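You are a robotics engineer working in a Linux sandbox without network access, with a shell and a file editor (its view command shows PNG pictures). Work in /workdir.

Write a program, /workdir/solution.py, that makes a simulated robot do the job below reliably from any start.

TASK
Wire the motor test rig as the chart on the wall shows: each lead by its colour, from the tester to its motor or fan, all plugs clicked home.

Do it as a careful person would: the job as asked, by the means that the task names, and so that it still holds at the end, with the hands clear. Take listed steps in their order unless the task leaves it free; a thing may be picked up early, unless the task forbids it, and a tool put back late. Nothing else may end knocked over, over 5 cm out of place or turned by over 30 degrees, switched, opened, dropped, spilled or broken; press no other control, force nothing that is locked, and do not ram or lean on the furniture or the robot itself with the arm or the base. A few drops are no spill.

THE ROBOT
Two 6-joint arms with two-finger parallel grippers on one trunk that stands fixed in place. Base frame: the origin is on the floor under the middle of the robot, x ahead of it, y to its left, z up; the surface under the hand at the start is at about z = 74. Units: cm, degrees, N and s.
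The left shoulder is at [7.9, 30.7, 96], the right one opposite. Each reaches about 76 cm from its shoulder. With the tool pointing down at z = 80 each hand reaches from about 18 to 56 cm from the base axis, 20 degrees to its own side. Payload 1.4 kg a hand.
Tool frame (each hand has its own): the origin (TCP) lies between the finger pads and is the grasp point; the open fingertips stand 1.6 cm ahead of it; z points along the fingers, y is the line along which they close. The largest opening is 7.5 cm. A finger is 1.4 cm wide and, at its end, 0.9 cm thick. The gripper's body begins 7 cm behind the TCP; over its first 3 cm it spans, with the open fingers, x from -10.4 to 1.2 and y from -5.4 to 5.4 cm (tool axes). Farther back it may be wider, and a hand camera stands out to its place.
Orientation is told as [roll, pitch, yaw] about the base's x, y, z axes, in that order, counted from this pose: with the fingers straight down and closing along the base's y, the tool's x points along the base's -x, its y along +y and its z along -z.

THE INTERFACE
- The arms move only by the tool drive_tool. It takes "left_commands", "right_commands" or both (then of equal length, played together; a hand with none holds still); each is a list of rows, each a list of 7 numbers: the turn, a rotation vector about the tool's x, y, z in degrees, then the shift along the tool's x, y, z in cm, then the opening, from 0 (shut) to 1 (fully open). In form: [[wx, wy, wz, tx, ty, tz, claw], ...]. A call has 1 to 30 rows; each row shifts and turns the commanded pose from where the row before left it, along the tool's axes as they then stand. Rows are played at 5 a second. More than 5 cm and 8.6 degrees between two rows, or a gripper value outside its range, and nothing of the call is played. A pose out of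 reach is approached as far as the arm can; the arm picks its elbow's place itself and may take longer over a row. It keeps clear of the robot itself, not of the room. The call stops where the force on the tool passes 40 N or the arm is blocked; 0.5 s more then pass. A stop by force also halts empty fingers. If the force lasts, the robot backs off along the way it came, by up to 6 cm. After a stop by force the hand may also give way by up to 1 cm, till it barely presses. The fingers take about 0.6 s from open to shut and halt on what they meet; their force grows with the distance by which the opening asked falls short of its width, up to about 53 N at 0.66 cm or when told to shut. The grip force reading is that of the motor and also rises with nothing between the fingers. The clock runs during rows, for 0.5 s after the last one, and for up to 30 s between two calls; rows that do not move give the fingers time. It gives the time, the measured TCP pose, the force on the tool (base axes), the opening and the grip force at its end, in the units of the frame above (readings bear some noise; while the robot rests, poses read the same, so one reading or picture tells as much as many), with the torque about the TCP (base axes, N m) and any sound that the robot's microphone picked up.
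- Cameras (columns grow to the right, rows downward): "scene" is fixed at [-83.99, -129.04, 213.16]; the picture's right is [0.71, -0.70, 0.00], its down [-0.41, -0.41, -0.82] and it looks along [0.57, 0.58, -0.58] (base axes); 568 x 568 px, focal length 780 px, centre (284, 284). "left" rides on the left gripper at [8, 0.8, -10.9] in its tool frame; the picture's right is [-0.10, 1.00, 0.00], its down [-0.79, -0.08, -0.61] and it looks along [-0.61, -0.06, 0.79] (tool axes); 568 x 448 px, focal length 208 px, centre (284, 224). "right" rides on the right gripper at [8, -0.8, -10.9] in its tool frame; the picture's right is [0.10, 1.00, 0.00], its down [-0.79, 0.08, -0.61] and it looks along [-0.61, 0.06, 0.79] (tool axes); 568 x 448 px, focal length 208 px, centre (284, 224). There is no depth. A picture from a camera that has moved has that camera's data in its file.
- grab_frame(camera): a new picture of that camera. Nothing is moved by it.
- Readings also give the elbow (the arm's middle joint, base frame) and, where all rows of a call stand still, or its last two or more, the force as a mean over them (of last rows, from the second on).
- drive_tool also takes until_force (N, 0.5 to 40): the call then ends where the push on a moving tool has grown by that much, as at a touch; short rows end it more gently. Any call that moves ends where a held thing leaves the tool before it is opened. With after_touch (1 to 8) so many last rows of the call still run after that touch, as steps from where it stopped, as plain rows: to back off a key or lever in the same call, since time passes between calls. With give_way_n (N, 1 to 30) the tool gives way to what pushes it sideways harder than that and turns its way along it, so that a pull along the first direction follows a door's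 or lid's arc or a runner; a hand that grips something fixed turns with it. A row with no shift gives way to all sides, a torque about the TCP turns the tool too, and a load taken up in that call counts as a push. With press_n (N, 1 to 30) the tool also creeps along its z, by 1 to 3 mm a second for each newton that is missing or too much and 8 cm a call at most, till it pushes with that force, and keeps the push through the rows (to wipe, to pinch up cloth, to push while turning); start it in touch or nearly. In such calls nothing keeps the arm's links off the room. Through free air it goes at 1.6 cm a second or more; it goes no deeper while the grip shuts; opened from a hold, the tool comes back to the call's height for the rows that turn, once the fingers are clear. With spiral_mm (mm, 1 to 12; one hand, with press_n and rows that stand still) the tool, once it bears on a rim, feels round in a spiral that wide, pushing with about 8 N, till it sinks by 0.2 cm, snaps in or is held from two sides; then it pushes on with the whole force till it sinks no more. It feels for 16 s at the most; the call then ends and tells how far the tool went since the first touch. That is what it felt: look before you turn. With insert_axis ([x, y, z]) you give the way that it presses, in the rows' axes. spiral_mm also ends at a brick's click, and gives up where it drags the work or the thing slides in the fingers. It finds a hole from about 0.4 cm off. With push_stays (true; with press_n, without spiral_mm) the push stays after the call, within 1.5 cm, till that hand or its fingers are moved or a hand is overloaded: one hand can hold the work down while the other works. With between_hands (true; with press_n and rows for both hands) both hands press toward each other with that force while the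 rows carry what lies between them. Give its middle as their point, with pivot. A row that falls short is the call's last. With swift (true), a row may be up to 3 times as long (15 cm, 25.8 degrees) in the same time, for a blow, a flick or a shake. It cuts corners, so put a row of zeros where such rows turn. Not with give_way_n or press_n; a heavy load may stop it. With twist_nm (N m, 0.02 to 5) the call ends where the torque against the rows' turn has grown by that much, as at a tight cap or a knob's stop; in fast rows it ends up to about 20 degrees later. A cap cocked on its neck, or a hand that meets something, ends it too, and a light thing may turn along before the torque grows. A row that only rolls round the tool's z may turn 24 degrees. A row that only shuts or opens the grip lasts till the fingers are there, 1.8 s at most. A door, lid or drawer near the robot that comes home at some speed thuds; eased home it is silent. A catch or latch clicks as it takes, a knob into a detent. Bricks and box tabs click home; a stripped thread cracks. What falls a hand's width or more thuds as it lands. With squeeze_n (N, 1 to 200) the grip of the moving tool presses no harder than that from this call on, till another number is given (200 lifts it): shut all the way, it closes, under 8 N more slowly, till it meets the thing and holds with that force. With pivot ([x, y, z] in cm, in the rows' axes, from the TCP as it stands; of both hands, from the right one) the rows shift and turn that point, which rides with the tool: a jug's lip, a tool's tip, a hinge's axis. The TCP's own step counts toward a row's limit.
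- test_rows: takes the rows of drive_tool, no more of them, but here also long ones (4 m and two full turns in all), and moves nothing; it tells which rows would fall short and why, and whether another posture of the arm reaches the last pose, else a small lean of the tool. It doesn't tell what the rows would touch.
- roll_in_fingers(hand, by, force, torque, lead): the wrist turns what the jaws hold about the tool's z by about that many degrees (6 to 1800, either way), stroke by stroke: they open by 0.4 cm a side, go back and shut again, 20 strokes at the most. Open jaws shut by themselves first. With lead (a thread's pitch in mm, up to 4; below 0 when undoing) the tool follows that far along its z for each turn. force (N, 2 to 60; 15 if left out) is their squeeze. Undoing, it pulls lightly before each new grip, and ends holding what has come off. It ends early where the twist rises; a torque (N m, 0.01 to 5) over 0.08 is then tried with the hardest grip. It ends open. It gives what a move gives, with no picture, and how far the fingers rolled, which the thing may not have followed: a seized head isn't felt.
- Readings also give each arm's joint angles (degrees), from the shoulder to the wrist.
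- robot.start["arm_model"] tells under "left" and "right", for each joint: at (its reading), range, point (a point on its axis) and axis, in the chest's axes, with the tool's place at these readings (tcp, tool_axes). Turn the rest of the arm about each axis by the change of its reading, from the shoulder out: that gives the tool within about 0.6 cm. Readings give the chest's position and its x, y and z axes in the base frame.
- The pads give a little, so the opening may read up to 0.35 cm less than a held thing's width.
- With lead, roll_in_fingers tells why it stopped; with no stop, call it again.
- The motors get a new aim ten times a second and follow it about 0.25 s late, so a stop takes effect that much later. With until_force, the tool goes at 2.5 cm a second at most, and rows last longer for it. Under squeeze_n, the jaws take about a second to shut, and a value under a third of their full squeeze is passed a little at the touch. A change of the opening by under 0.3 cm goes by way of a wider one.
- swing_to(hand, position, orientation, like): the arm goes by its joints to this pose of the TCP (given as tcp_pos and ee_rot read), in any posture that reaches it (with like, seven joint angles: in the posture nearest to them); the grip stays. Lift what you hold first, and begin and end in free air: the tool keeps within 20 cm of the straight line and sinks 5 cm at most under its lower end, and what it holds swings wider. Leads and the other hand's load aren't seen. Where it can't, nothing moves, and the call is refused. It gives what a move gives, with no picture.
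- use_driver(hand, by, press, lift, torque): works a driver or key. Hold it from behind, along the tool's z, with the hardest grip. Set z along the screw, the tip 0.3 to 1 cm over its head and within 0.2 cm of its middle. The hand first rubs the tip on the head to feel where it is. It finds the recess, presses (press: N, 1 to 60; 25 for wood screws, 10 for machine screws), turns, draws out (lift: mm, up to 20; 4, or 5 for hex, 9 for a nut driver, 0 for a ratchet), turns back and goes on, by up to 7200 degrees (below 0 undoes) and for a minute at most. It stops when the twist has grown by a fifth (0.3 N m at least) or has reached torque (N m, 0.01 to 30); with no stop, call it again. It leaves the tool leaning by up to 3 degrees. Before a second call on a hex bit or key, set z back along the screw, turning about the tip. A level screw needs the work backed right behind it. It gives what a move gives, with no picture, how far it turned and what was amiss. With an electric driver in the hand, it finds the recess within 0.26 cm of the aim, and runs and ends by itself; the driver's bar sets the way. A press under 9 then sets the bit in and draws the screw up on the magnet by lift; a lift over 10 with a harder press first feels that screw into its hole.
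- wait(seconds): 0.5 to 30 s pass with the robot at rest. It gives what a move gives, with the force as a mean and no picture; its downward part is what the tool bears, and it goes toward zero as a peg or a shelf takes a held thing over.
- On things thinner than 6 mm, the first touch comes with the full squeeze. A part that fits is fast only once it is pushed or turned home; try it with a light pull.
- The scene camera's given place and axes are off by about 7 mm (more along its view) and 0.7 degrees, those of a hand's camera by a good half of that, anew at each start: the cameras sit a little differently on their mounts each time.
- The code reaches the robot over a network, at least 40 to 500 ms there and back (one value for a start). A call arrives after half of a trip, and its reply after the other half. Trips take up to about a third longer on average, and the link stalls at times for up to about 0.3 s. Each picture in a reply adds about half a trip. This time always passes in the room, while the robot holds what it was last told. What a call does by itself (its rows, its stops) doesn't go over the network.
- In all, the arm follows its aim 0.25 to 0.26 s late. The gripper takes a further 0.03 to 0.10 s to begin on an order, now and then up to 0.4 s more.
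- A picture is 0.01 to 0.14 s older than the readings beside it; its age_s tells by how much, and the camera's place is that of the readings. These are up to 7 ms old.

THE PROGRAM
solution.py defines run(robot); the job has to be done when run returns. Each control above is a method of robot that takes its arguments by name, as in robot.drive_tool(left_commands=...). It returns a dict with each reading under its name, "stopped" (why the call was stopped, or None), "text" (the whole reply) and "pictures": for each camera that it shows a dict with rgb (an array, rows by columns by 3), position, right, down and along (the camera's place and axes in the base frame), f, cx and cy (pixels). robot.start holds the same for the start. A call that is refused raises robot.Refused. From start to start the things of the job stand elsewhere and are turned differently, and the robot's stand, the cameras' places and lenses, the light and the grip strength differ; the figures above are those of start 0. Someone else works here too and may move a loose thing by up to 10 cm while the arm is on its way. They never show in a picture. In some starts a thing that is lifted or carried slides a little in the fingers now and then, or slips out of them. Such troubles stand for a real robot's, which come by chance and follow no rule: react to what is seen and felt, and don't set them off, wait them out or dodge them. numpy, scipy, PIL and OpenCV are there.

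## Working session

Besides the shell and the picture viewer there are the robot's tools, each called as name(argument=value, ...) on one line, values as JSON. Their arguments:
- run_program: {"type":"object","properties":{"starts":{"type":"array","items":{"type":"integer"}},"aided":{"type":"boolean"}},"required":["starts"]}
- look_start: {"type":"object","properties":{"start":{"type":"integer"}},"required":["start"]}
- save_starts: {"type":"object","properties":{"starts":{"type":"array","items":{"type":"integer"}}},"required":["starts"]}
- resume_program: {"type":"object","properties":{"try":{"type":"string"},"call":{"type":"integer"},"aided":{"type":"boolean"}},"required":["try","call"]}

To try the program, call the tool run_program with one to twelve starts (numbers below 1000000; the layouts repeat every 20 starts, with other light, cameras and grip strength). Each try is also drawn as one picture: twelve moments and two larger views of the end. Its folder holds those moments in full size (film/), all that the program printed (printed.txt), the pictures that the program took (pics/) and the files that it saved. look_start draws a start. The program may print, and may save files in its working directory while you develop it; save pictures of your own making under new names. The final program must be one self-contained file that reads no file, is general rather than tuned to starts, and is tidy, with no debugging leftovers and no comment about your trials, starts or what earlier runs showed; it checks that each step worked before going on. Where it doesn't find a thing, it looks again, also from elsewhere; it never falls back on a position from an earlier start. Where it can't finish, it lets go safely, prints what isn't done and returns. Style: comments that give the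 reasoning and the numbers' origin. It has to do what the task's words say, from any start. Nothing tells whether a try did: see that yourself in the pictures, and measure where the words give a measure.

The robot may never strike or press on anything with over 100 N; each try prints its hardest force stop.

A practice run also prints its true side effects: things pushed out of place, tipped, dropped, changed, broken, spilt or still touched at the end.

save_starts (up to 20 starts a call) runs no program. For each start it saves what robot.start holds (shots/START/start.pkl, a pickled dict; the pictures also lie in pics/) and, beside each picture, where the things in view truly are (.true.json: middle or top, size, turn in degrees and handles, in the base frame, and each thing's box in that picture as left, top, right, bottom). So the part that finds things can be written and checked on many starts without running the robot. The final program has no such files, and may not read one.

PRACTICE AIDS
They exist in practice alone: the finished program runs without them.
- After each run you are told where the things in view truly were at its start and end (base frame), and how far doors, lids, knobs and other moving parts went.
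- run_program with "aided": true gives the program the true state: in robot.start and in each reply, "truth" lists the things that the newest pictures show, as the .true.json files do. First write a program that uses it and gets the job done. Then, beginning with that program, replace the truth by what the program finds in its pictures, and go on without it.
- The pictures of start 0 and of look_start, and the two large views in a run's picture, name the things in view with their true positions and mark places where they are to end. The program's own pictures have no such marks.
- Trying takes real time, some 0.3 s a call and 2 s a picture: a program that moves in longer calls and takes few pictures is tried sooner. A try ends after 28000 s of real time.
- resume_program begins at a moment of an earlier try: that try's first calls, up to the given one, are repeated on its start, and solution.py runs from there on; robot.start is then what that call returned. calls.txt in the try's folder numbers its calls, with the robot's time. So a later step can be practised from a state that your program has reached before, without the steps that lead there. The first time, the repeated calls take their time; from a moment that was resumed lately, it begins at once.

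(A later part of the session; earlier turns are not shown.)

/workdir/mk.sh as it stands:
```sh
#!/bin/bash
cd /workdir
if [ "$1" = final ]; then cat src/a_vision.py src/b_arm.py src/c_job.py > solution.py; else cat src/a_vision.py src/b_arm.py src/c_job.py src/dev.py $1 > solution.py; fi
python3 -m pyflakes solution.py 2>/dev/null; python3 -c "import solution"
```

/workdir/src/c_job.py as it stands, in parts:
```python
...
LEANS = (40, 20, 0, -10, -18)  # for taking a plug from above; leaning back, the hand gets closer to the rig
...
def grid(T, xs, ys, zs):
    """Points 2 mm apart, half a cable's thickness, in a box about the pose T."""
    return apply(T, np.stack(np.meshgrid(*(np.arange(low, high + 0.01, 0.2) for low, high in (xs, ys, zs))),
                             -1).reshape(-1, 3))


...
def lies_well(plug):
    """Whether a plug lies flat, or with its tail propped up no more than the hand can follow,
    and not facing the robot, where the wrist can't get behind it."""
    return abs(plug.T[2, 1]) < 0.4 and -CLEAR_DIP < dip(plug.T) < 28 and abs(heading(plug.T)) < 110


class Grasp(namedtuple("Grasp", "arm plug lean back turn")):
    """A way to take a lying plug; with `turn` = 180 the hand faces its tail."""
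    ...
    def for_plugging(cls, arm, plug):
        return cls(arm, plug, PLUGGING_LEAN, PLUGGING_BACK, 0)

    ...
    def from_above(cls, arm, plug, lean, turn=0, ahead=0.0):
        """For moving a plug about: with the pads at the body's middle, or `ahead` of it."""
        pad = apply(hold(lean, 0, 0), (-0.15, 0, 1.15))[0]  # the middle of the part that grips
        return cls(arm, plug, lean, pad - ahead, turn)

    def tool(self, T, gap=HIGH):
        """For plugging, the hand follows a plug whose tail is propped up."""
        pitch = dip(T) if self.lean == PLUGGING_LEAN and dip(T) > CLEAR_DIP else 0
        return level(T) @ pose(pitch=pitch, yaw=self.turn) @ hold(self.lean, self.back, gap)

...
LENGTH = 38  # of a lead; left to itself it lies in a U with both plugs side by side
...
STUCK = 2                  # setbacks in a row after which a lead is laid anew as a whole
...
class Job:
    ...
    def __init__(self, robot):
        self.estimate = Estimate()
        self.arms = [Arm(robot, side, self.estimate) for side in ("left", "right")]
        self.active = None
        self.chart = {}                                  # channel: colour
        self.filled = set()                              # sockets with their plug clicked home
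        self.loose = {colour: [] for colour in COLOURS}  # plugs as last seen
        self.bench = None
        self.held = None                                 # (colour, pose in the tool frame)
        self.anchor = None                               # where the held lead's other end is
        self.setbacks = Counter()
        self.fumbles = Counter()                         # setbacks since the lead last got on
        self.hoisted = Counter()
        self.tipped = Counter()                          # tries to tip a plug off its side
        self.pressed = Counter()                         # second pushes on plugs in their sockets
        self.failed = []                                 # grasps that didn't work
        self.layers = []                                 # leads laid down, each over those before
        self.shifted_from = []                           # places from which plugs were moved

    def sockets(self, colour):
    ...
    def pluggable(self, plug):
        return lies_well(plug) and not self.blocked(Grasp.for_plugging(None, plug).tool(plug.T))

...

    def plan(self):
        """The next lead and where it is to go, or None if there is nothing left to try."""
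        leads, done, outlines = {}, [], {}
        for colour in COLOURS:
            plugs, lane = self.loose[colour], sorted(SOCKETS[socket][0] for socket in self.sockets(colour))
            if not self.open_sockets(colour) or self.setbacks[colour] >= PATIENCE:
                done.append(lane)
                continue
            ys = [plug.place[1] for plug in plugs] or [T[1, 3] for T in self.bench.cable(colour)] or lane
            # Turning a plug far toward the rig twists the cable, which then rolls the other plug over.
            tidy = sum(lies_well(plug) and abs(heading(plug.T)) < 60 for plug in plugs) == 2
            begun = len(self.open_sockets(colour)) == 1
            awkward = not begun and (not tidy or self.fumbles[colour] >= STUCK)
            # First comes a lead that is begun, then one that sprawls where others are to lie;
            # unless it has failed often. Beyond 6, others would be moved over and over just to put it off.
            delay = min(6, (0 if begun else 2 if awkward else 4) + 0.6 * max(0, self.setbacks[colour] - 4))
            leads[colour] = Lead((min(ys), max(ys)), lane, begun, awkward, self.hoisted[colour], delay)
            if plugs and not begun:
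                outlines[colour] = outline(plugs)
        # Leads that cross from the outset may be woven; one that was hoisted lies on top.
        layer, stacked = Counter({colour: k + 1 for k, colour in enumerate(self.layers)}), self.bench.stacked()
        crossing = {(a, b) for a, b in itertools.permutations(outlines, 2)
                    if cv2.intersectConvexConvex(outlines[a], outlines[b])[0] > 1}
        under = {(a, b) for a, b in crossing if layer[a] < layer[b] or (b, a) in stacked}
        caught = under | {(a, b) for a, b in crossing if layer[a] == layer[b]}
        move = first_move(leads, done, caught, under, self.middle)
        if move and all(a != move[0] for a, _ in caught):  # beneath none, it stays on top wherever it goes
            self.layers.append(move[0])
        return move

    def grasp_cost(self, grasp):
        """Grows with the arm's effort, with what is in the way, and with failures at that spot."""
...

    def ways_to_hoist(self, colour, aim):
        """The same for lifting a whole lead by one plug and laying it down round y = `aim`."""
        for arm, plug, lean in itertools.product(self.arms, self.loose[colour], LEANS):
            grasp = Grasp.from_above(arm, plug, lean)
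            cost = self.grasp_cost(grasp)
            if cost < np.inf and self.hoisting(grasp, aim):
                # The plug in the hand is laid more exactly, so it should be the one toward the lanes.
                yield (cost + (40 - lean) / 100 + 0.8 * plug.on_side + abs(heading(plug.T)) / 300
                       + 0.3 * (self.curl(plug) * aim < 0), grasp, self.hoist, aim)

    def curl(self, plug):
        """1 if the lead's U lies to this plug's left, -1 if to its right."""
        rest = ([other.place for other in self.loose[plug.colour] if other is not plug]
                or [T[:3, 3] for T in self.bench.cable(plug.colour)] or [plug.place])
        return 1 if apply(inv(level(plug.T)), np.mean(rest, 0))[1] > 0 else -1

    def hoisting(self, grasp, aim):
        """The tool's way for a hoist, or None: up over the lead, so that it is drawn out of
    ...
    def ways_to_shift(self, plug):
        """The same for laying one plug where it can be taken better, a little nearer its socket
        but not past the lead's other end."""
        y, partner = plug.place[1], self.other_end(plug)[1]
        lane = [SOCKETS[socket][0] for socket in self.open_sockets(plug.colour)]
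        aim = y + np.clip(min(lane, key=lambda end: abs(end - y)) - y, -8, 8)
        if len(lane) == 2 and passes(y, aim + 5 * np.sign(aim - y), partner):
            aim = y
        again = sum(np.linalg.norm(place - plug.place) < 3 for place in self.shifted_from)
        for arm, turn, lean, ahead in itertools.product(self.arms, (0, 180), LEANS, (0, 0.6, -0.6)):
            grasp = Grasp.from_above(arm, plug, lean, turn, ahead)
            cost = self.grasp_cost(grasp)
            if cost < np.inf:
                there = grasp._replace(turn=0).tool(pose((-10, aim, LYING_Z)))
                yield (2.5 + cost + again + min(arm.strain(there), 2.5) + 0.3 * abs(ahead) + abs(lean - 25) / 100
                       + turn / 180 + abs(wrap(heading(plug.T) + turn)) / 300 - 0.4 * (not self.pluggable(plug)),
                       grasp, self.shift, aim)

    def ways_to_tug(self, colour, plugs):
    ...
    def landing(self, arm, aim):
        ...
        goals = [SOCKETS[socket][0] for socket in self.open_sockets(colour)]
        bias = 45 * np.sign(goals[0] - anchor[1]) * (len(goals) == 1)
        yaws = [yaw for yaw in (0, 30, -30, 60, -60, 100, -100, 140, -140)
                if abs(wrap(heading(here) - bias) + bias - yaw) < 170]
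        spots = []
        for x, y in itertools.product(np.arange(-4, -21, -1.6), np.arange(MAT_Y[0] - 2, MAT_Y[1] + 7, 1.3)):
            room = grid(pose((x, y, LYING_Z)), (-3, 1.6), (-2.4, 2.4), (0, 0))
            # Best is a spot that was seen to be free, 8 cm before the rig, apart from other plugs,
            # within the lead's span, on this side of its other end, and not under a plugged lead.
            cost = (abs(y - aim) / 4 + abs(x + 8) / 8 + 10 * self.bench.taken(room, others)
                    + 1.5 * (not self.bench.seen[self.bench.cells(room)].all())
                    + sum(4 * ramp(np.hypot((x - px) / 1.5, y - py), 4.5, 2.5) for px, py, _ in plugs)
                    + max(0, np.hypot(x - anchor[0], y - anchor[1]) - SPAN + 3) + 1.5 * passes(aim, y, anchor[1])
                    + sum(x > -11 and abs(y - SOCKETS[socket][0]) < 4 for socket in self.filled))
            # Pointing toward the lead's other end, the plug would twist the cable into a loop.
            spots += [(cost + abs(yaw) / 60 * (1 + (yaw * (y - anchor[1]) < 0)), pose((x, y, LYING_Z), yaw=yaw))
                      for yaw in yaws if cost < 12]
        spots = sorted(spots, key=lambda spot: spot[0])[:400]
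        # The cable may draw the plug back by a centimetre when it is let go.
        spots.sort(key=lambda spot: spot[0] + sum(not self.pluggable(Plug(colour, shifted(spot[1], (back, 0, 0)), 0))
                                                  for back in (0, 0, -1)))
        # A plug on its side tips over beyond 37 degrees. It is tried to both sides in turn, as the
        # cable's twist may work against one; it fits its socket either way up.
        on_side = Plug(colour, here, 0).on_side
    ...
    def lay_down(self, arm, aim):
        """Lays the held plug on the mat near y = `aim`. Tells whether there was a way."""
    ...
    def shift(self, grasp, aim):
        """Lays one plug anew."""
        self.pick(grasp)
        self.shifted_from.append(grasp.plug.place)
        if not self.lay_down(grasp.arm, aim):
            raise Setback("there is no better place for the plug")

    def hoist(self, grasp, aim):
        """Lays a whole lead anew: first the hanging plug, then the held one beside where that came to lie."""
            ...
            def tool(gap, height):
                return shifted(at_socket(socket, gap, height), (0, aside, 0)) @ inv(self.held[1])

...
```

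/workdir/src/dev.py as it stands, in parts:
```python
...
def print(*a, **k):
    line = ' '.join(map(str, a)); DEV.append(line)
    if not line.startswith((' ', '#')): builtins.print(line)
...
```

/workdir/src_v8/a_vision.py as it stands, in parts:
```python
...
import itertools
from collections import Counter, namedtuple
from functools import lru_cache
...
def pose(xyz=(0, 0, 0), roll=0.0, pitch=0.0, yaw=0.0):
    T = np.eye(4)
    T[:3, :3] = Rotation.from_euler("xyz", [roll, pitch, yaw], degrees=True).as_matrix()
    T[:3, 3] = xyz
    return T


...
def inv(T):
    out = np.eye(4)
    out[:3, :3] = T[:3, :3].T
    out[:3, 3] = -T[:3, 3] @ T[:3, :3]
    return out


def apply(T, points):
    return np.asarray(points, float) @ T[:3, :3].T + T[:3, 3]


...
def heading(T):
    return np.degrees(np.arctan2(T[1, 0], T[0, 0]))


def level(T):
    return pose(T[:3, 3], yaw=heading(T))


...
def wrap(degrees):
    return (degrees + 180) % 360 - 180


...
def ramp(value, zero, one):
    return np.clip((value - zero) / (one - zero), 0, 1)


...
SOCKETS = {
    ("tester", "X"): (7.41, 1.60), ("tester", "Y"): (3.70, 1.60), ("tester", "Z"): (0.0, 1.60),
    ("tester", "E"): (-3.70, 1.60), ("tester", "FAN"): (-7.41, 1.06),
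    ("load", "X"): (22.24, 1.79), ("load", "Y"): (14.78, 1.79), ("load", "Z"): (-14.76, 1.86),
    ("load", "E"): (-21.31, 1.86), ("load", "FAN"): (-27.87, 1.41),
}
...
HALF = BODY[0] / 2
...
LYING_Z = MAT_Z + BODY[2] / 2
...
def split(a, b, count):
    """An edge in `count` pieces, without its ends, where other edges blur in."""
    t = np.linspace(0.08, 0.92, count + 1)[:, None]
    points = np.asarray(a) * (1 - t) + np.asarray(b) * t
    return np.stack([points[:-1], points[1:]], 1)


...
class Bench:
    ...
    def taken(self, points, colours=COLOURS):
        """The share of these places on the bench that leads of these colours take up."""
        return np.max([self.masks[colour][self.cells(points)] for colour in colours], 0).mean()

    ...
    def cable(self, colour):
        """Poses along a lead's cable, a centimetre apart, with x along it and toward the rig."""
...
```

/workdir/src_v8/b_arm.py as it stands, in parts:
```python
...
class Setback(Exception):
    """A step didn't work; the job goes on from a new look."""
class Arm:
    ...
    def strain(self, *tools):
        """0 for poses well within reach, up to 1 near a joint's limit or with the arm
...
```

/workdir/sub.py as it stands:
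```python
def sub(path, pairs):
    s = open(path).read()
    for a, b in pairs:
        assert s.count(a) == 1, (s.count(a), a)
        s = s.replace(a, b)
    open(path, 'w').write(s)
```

View /workdir/view/a.png

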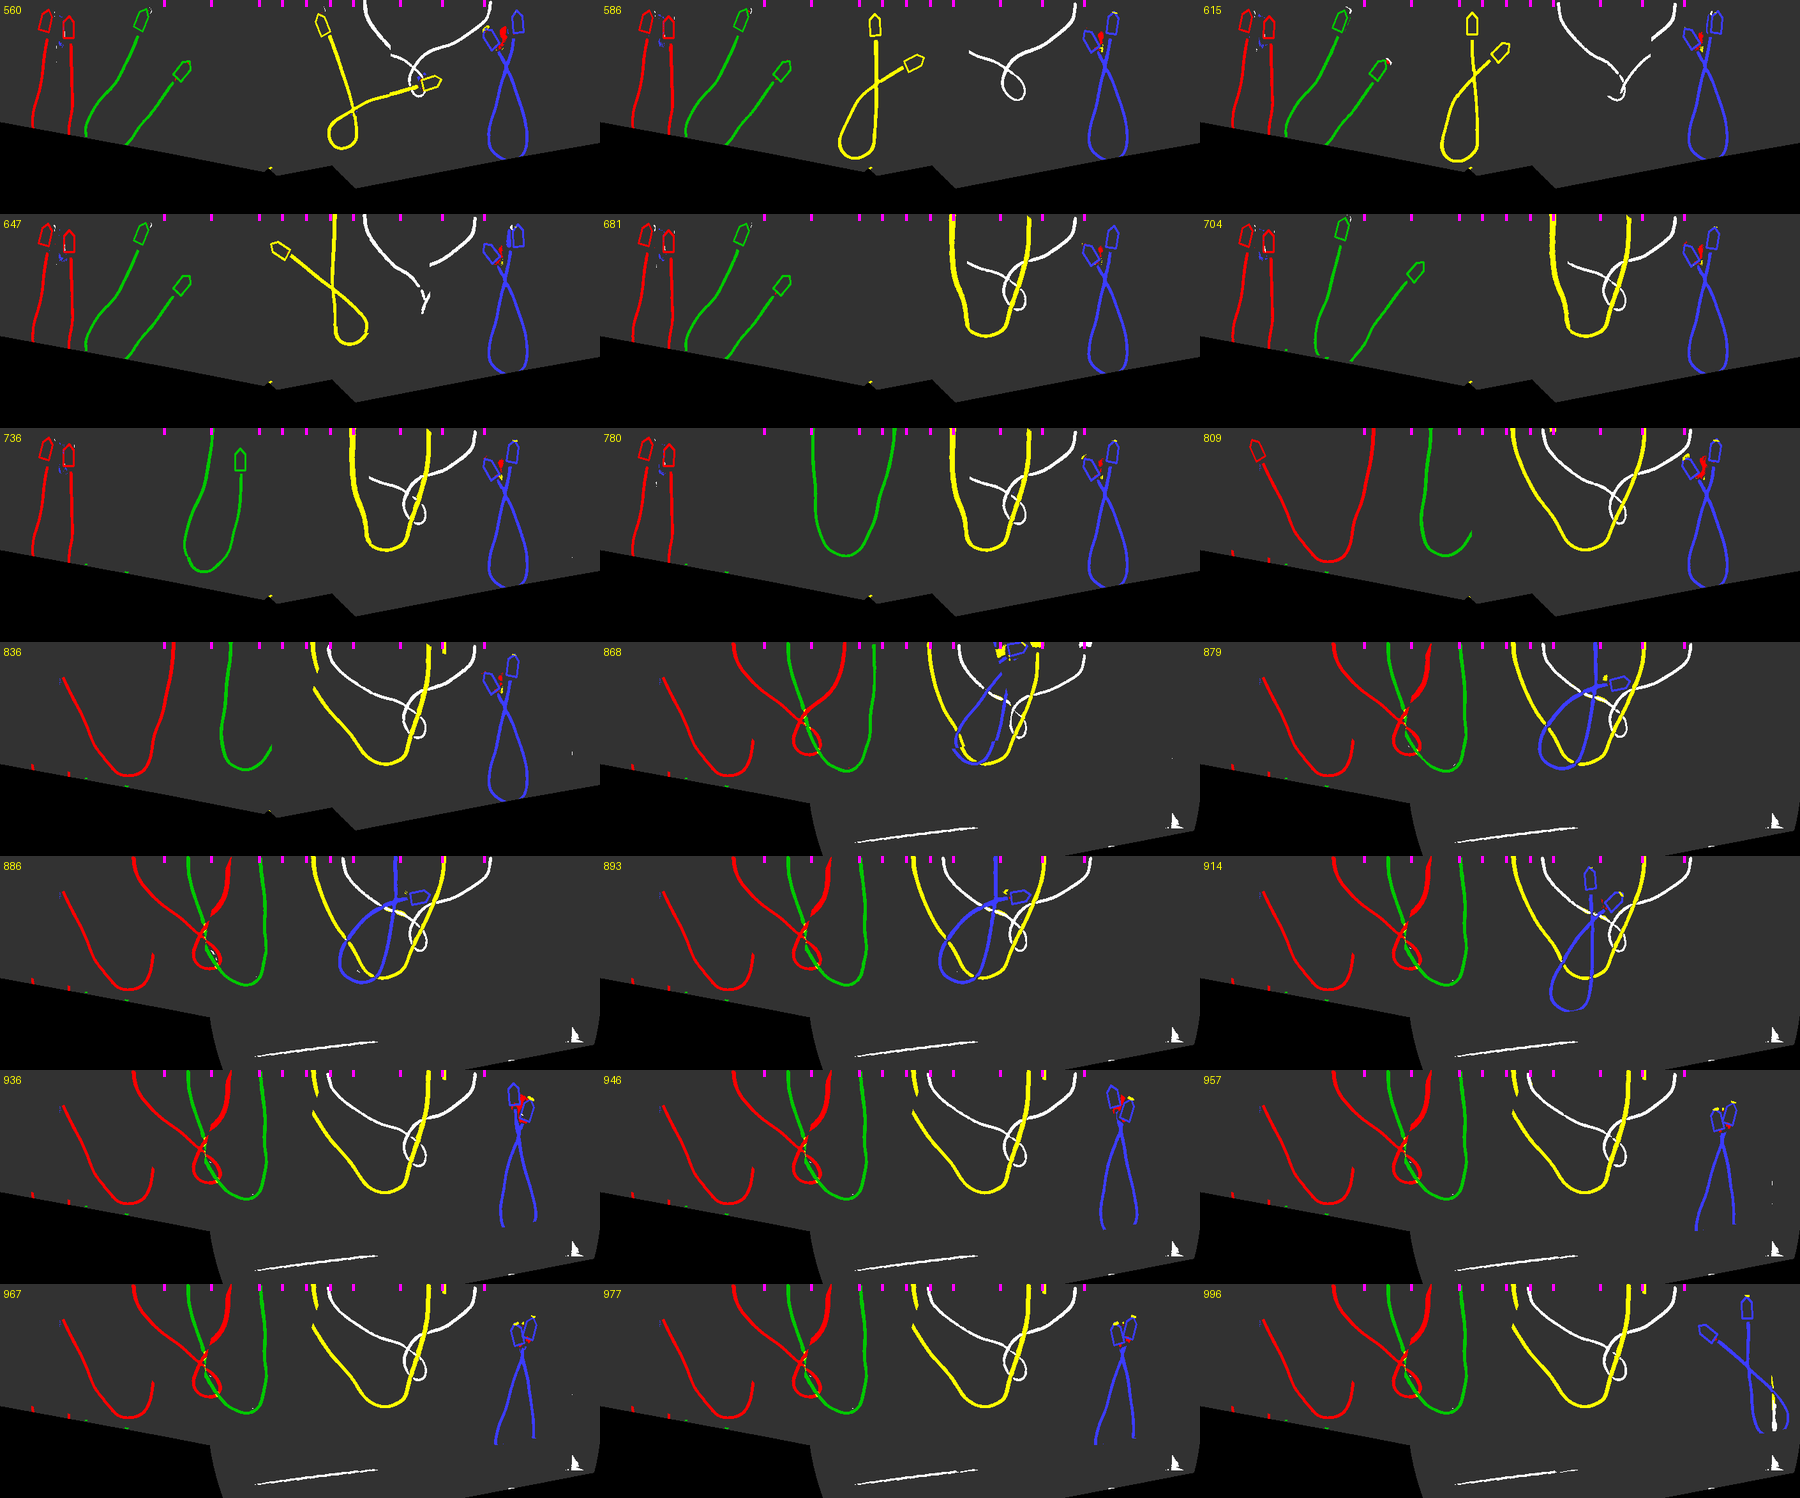

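```bash
cd /workdir && cat > ed11.py <<'EOF'
from sub import sub
sub('src/c_job.py', [
('''        self.shifted_from = []                           # places from which plugs were moved
''', '''        self.shifted_from = defaultdict(list)            # by colour: places where a plug lay badly
'''),
('''    def plan(self):
''', '''    def crossed(self, colour):
        """Whether a loose lead's ends cross like a ribbon's: the lines behind its plugs meet on the
        cable, and well before its bend."""
        plugs = self.loose[colour]
        if len(plugs) < 2:
            return False
        a, b = plugs
        behind = np.linalg.lstsq(np.array([a.T[:2, 0], -b.T[:2, 0]]).T, (a.place - b.place)[:2], rcond=None)[0]
        meeting = grid(level(a.T) @ pose((-behind[0], 0, 0)), (-0.8, 0.8), (-0.8, 0.8), (0, 0))
        return (HALF < behind).all() and (behind < LENGTH / 3).all() and self.bench.taken(meeting, [colour]) > 0.15

    def tidy(self, colour):
        """Whether a lead lies in a plain U, its plugs flat and with room for a finger between them.
        Turning a plug far toward the rig would twist the cable, which then rolls the other one over."""
        plugs = [plug for plug in self.loose[colour] if plug.T[2, 2] ** 2 > 0.85 and abs(heading(plug.T)) < 60]
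        return len(plugs) == 2 and np.linalg.norm(plugs[0].place - plugs[1].place) > 3.2 and not self.crossed(colour)

    def plan(self):
'''),
('''            # Turning a plug far toward the rig twists the cable, which then rolls the other plug over.
            tidy = sum(lies_well(plug) and abs(heading(plug.T)) < 60 for plug in plugs) == 2
''', ''),
('''(not tidy or self.fumbles[colour] >= STUCK)''', '''(not self.tidy(colour) or self.fumbles[colour] >= STUCK)'''),
('''    def ways_to_hoist(self, colour, aim):
        """The same for lifting a whole lead by one plug and laying it down round y = `aim`."""
        for arm, plug, lean in itertools.product(self.arms, self.loose[colour], LEANS):
            grasp = Grasp.from_above(arm, plug, lean)
            cost = self.grasp_cost(grasp)
            if cost < np.inf and self.hoisting(grasp, aim):
                # The plug in the hand is laid more exactly, so it should be the one toward the lanes.
                yield (cost + (40 - lean) / 100 + 0.8 * plug.on_side + abs(heading(plug.T)) / 300
                       + 0.3 * (self.curl(plug) * aim < 0), grasp, self.hoist, aim)

    def curl(self, plug):
        """1 if the lead's U lies to this plug's left, -1 if to its right."""
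        rest = ([other.place for other in self.loose[plug.colour] if other is not plug]
                or [T[:3, 3] for T in self.bench.cable(plug.colour)] or [plug.place])
        return 1 if apply(inv(level(plug.T)), np.mean(rest, 0))[1] > 0 else -1
''', '''    def grasps_to_move(self, plug, turns):
        """(cost, grasp) for moving a plug about. Best is the body's middle, but there may be
        room for the fingers only at its front or its rear."""
        for arm in self.arms:
            grasps = [(0.5 * abs(ahead) + turn / 180, Grasp.from_above(arm, plug, lean, turn, ahead))
                      for turn, lean, ahead in itertools.product(turns, LEANS, (0, 0.6, -0.6))]
            for extra, grasp in grasps + [(0.6, Grasp.for_plugging(arm, plug))] * int(lies_well(plug)):
                cost = extra + self.grasp_cost(grasp) + abs(wrap(heading(plug.T) + grasp.turn)) / 300
                if cost < np.inf:
                    yield cost, grasp

    def ways_to_hoist(self, colour, aim):
        """(cost, grasp, action, goal) for lifting a whole lead by one plug and laying it down round y = `aim`."""
        for plug in self.loose[colour]:
            # The plug in the hand is laid more exactly, so it should be the one toward the lanes.
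            extra = 0.8 * plug.on_side + 0.3 * (self.curl(plug) * aim < 0)
            for cost, grasp in self.grasps_to_move(plug, (0,)):
                if self.hoisting(grasp, aim):
                    yield cost + extra + abs(grasp.lean - 40) / 100, grasp, self.hoist, aim

    def curl(self, plug):
        """1 if the lead bends to this plug's left, -1 if to its right."""
        rest = ([other.place for other in self.loose[plug.colour] if other is not plug]
                or [T[:3, 3] for T in self.bench.cable(plug.colour)] or [plug.place])
        return 1 if (apply(inv(level(plug.T)), np.mean(rest, 0))[1] > 0) != self.crossed(plug.colour) else -1
'''),
('''        again = sum(np.linalg.norm(place - plug.place) < 3 for place in self.shifted_from)
        for arm, turn, lean, ahead in itertools.product(self.arms, (0, 180), LEANS, (0, 0.6, -0.6)):
            grasp = Grasp.from_above(arm, plug, lean, turn, ahead)
            cost = self.grasp_cost(grasp)
            if cost < np.inf:
                there = grasp._replace(turn=0).tool(pose((-10, aim, LYING_Z)))
                yield (2.5 + cost + again + min(arm.strain(there), 2.5) + 0.3 * abs(ahead) + abs(lean - 25) / 100
                       + turn / 180 + abs(wrap(heading(plug.T) + turn)) / 300 - 0.4 * (not self.pluggable(plug)),
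                       grasp, self.shift, aim)
''', '''        extra = (2.5 - 0.4 * (not self.pluggable(plug))
                 + sum(np.linalg.norm(place - plug.place) < 3 for place in self.shifted_from[plug.colour]))
        for cost, grasp in self.grasps_to_move(plug, (0, 180)):
            there = grasp._replace(turn=0).tool(pose((-10, aim, LYING_Z)))
            yield cost + extra + min(grasp.arm.strain(there), 2.5) + abs(grasp.lean - 25) / 100, grasp, self.shift, aim
'''),
('''            # within the lead's span, on this side of its other end, and not under a plugged lead.
''', '''            # within the lead's span, on this side of its other end, not under a plugged lead,
            # and not where it lay badly before: the cable keeps its bends, and would put it so again.
'''),
('''                    + sum(x > -11 and abs(y - SOCKETS[socket][0]) < 4 for socket in self.filled))
''', '''                    + sum(x > -11 and abs(y - SOCKETS[socket][0]) < 4 for socket in self.filled)
                    + sum(ramp(np.hypot(x - px, y - py), 6, 3) for px, py, _ in self.shifted_from[colour][:-1]))
'''),
('''        self.shifted_from.append(grasp.plug.place)
''', '''        self.shifted_from[grasp.plug.colour].append(grasp.plug.place)
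'''),
])
sub('src/a_vision.py', [('from collections import Counter, namedtuple', 'from collections import Counter, defaultdict, namedtuple')])
EOF
python3 ed11.py && ./mk.sh && awk 'length>120' src/[abc]_*.py; ls *.py | tr '\n' ' ' | cut -c1-10; cat pl2.py | head -40
```

```text
ba0.py ba1
import sys,re,glob,pickle,numpy as np
for r in sys.argv[1:]:
  for d in sorted(glob.glob(f'runs/{r}_start*')):
    L={e['n']:e for e in pickle.load(open(d+'/log.pkl','rb'))}
    out=[]
    for l in open(d+'/dev.txt'):
        m=re.search(r"#(\d+) t\d+ plug_in <(\w+) (\w+).*> \('(\w+)', '(\w+)'\)",l)
        if m: sock=m[2][0]+m[4][0]+m[5][0]
        m=re.search(r"#(\d+) check_hold",l)
        if m: n0=int(m[1])
        m=re.search(r"#(\d+) press -> (\w+) tip \[(.*?)\]",l)
        if m:
            n=int(m[1]); level=n-n0-3
            out.append(sock+(str(level) if m[2]=='True' else '-'))
    print(d[5:],' '.join(out))
```

```bash
cd /workdir && cat > ed12.py <<'EOF'
from sub import sub
sub('src/c_job.py', [
('''self.shifted_from[colour][:-1]))''', '''self.shifted_from[colour]))'''),
('''        self.shifted_from[grasp.plug.colour].append(grasp.plug.place)
        if not self.lay_down(grasp.arm, aim):
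            raise Setback("there is no better place for the plug")
''', '''        if not self.lay_down(grasp.arm, aim):
            raise Setback("there is no better place for the plug")
        self.shifted_from[grasp.plug.colour].append(grasp.plug.place)
'''),
('''if plug.T[2, 2] ** 2 > 0.85 and''', '''if abs(plug.T[2, 2]) > 0.9 and'''),
])
EOF
python3 ed12.py && ./mk.sh && python3 - <<'EOF'
import glob,re,numpy as np,collections
tot=collections.Counter()
for f in sorted(glob.glob('runs/02[5-7]_start*/dev.txt')):
    first=True; seen=set()
    for l in open(f):
        if 'survey ->' not in l: continue
        P=collections.defaultdict(list)
        for m in re.finditer(r'(\w)\((-?\d+),(-?\d+),(-?\d+)',l): P[m[1]].append([float(m[k]) for k in (2,3,4)])
        for c,p in P.items():
            if len(p)==2:
                a,b=np.array(p); ta,tb=[np.array([np.cos(np.radians(q[2])),np.sin(np.radians(q[2]))]) for q in (a,b)]
                s=np.linalg.lstsq(np.array([ta,-tb]).T,a[:2]-b[:2],rcond=None)[0]
                d=np.linalg.norm(a[:2]-b[:2])
                if first: tot['n']+=1; tot['near']+=d<3.3
                if (s>1.1).all() and (s<12.7).all() and c not in seen:
                    seen.add(c); print(f[5:17],l.split()[0],'FIRST'*first,c,p,s.round(1))
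        first=False
print(tot)
EOF
```

```text
027_start408 #121  g [[-26.0, 38.0, 124.0], [-9.0, 30.0, 12.0]] [12.3 10.4]
027_start419 #743  r [[-2.0, 12.0, 55.0], [-3.0, 7.0, 25.0]] [8.2 4.1]
027_start426 #469  b [[-28.0, -28.0, -179.0], [-11.0, -36.0, -56.0]] [11.5  9.9]
027_start426 #878  y [[-7.0, -4.0, 15.0], [-7.0, -10.0, -79.0]] [1.1 5.8]
Counter({'n': 75, 'near': np.int64(0)})
```

```bash
cd /workdir && ./mk.sh && rm -rf src_v9 && cp -r src src_v9
```

```text
(no output)
```

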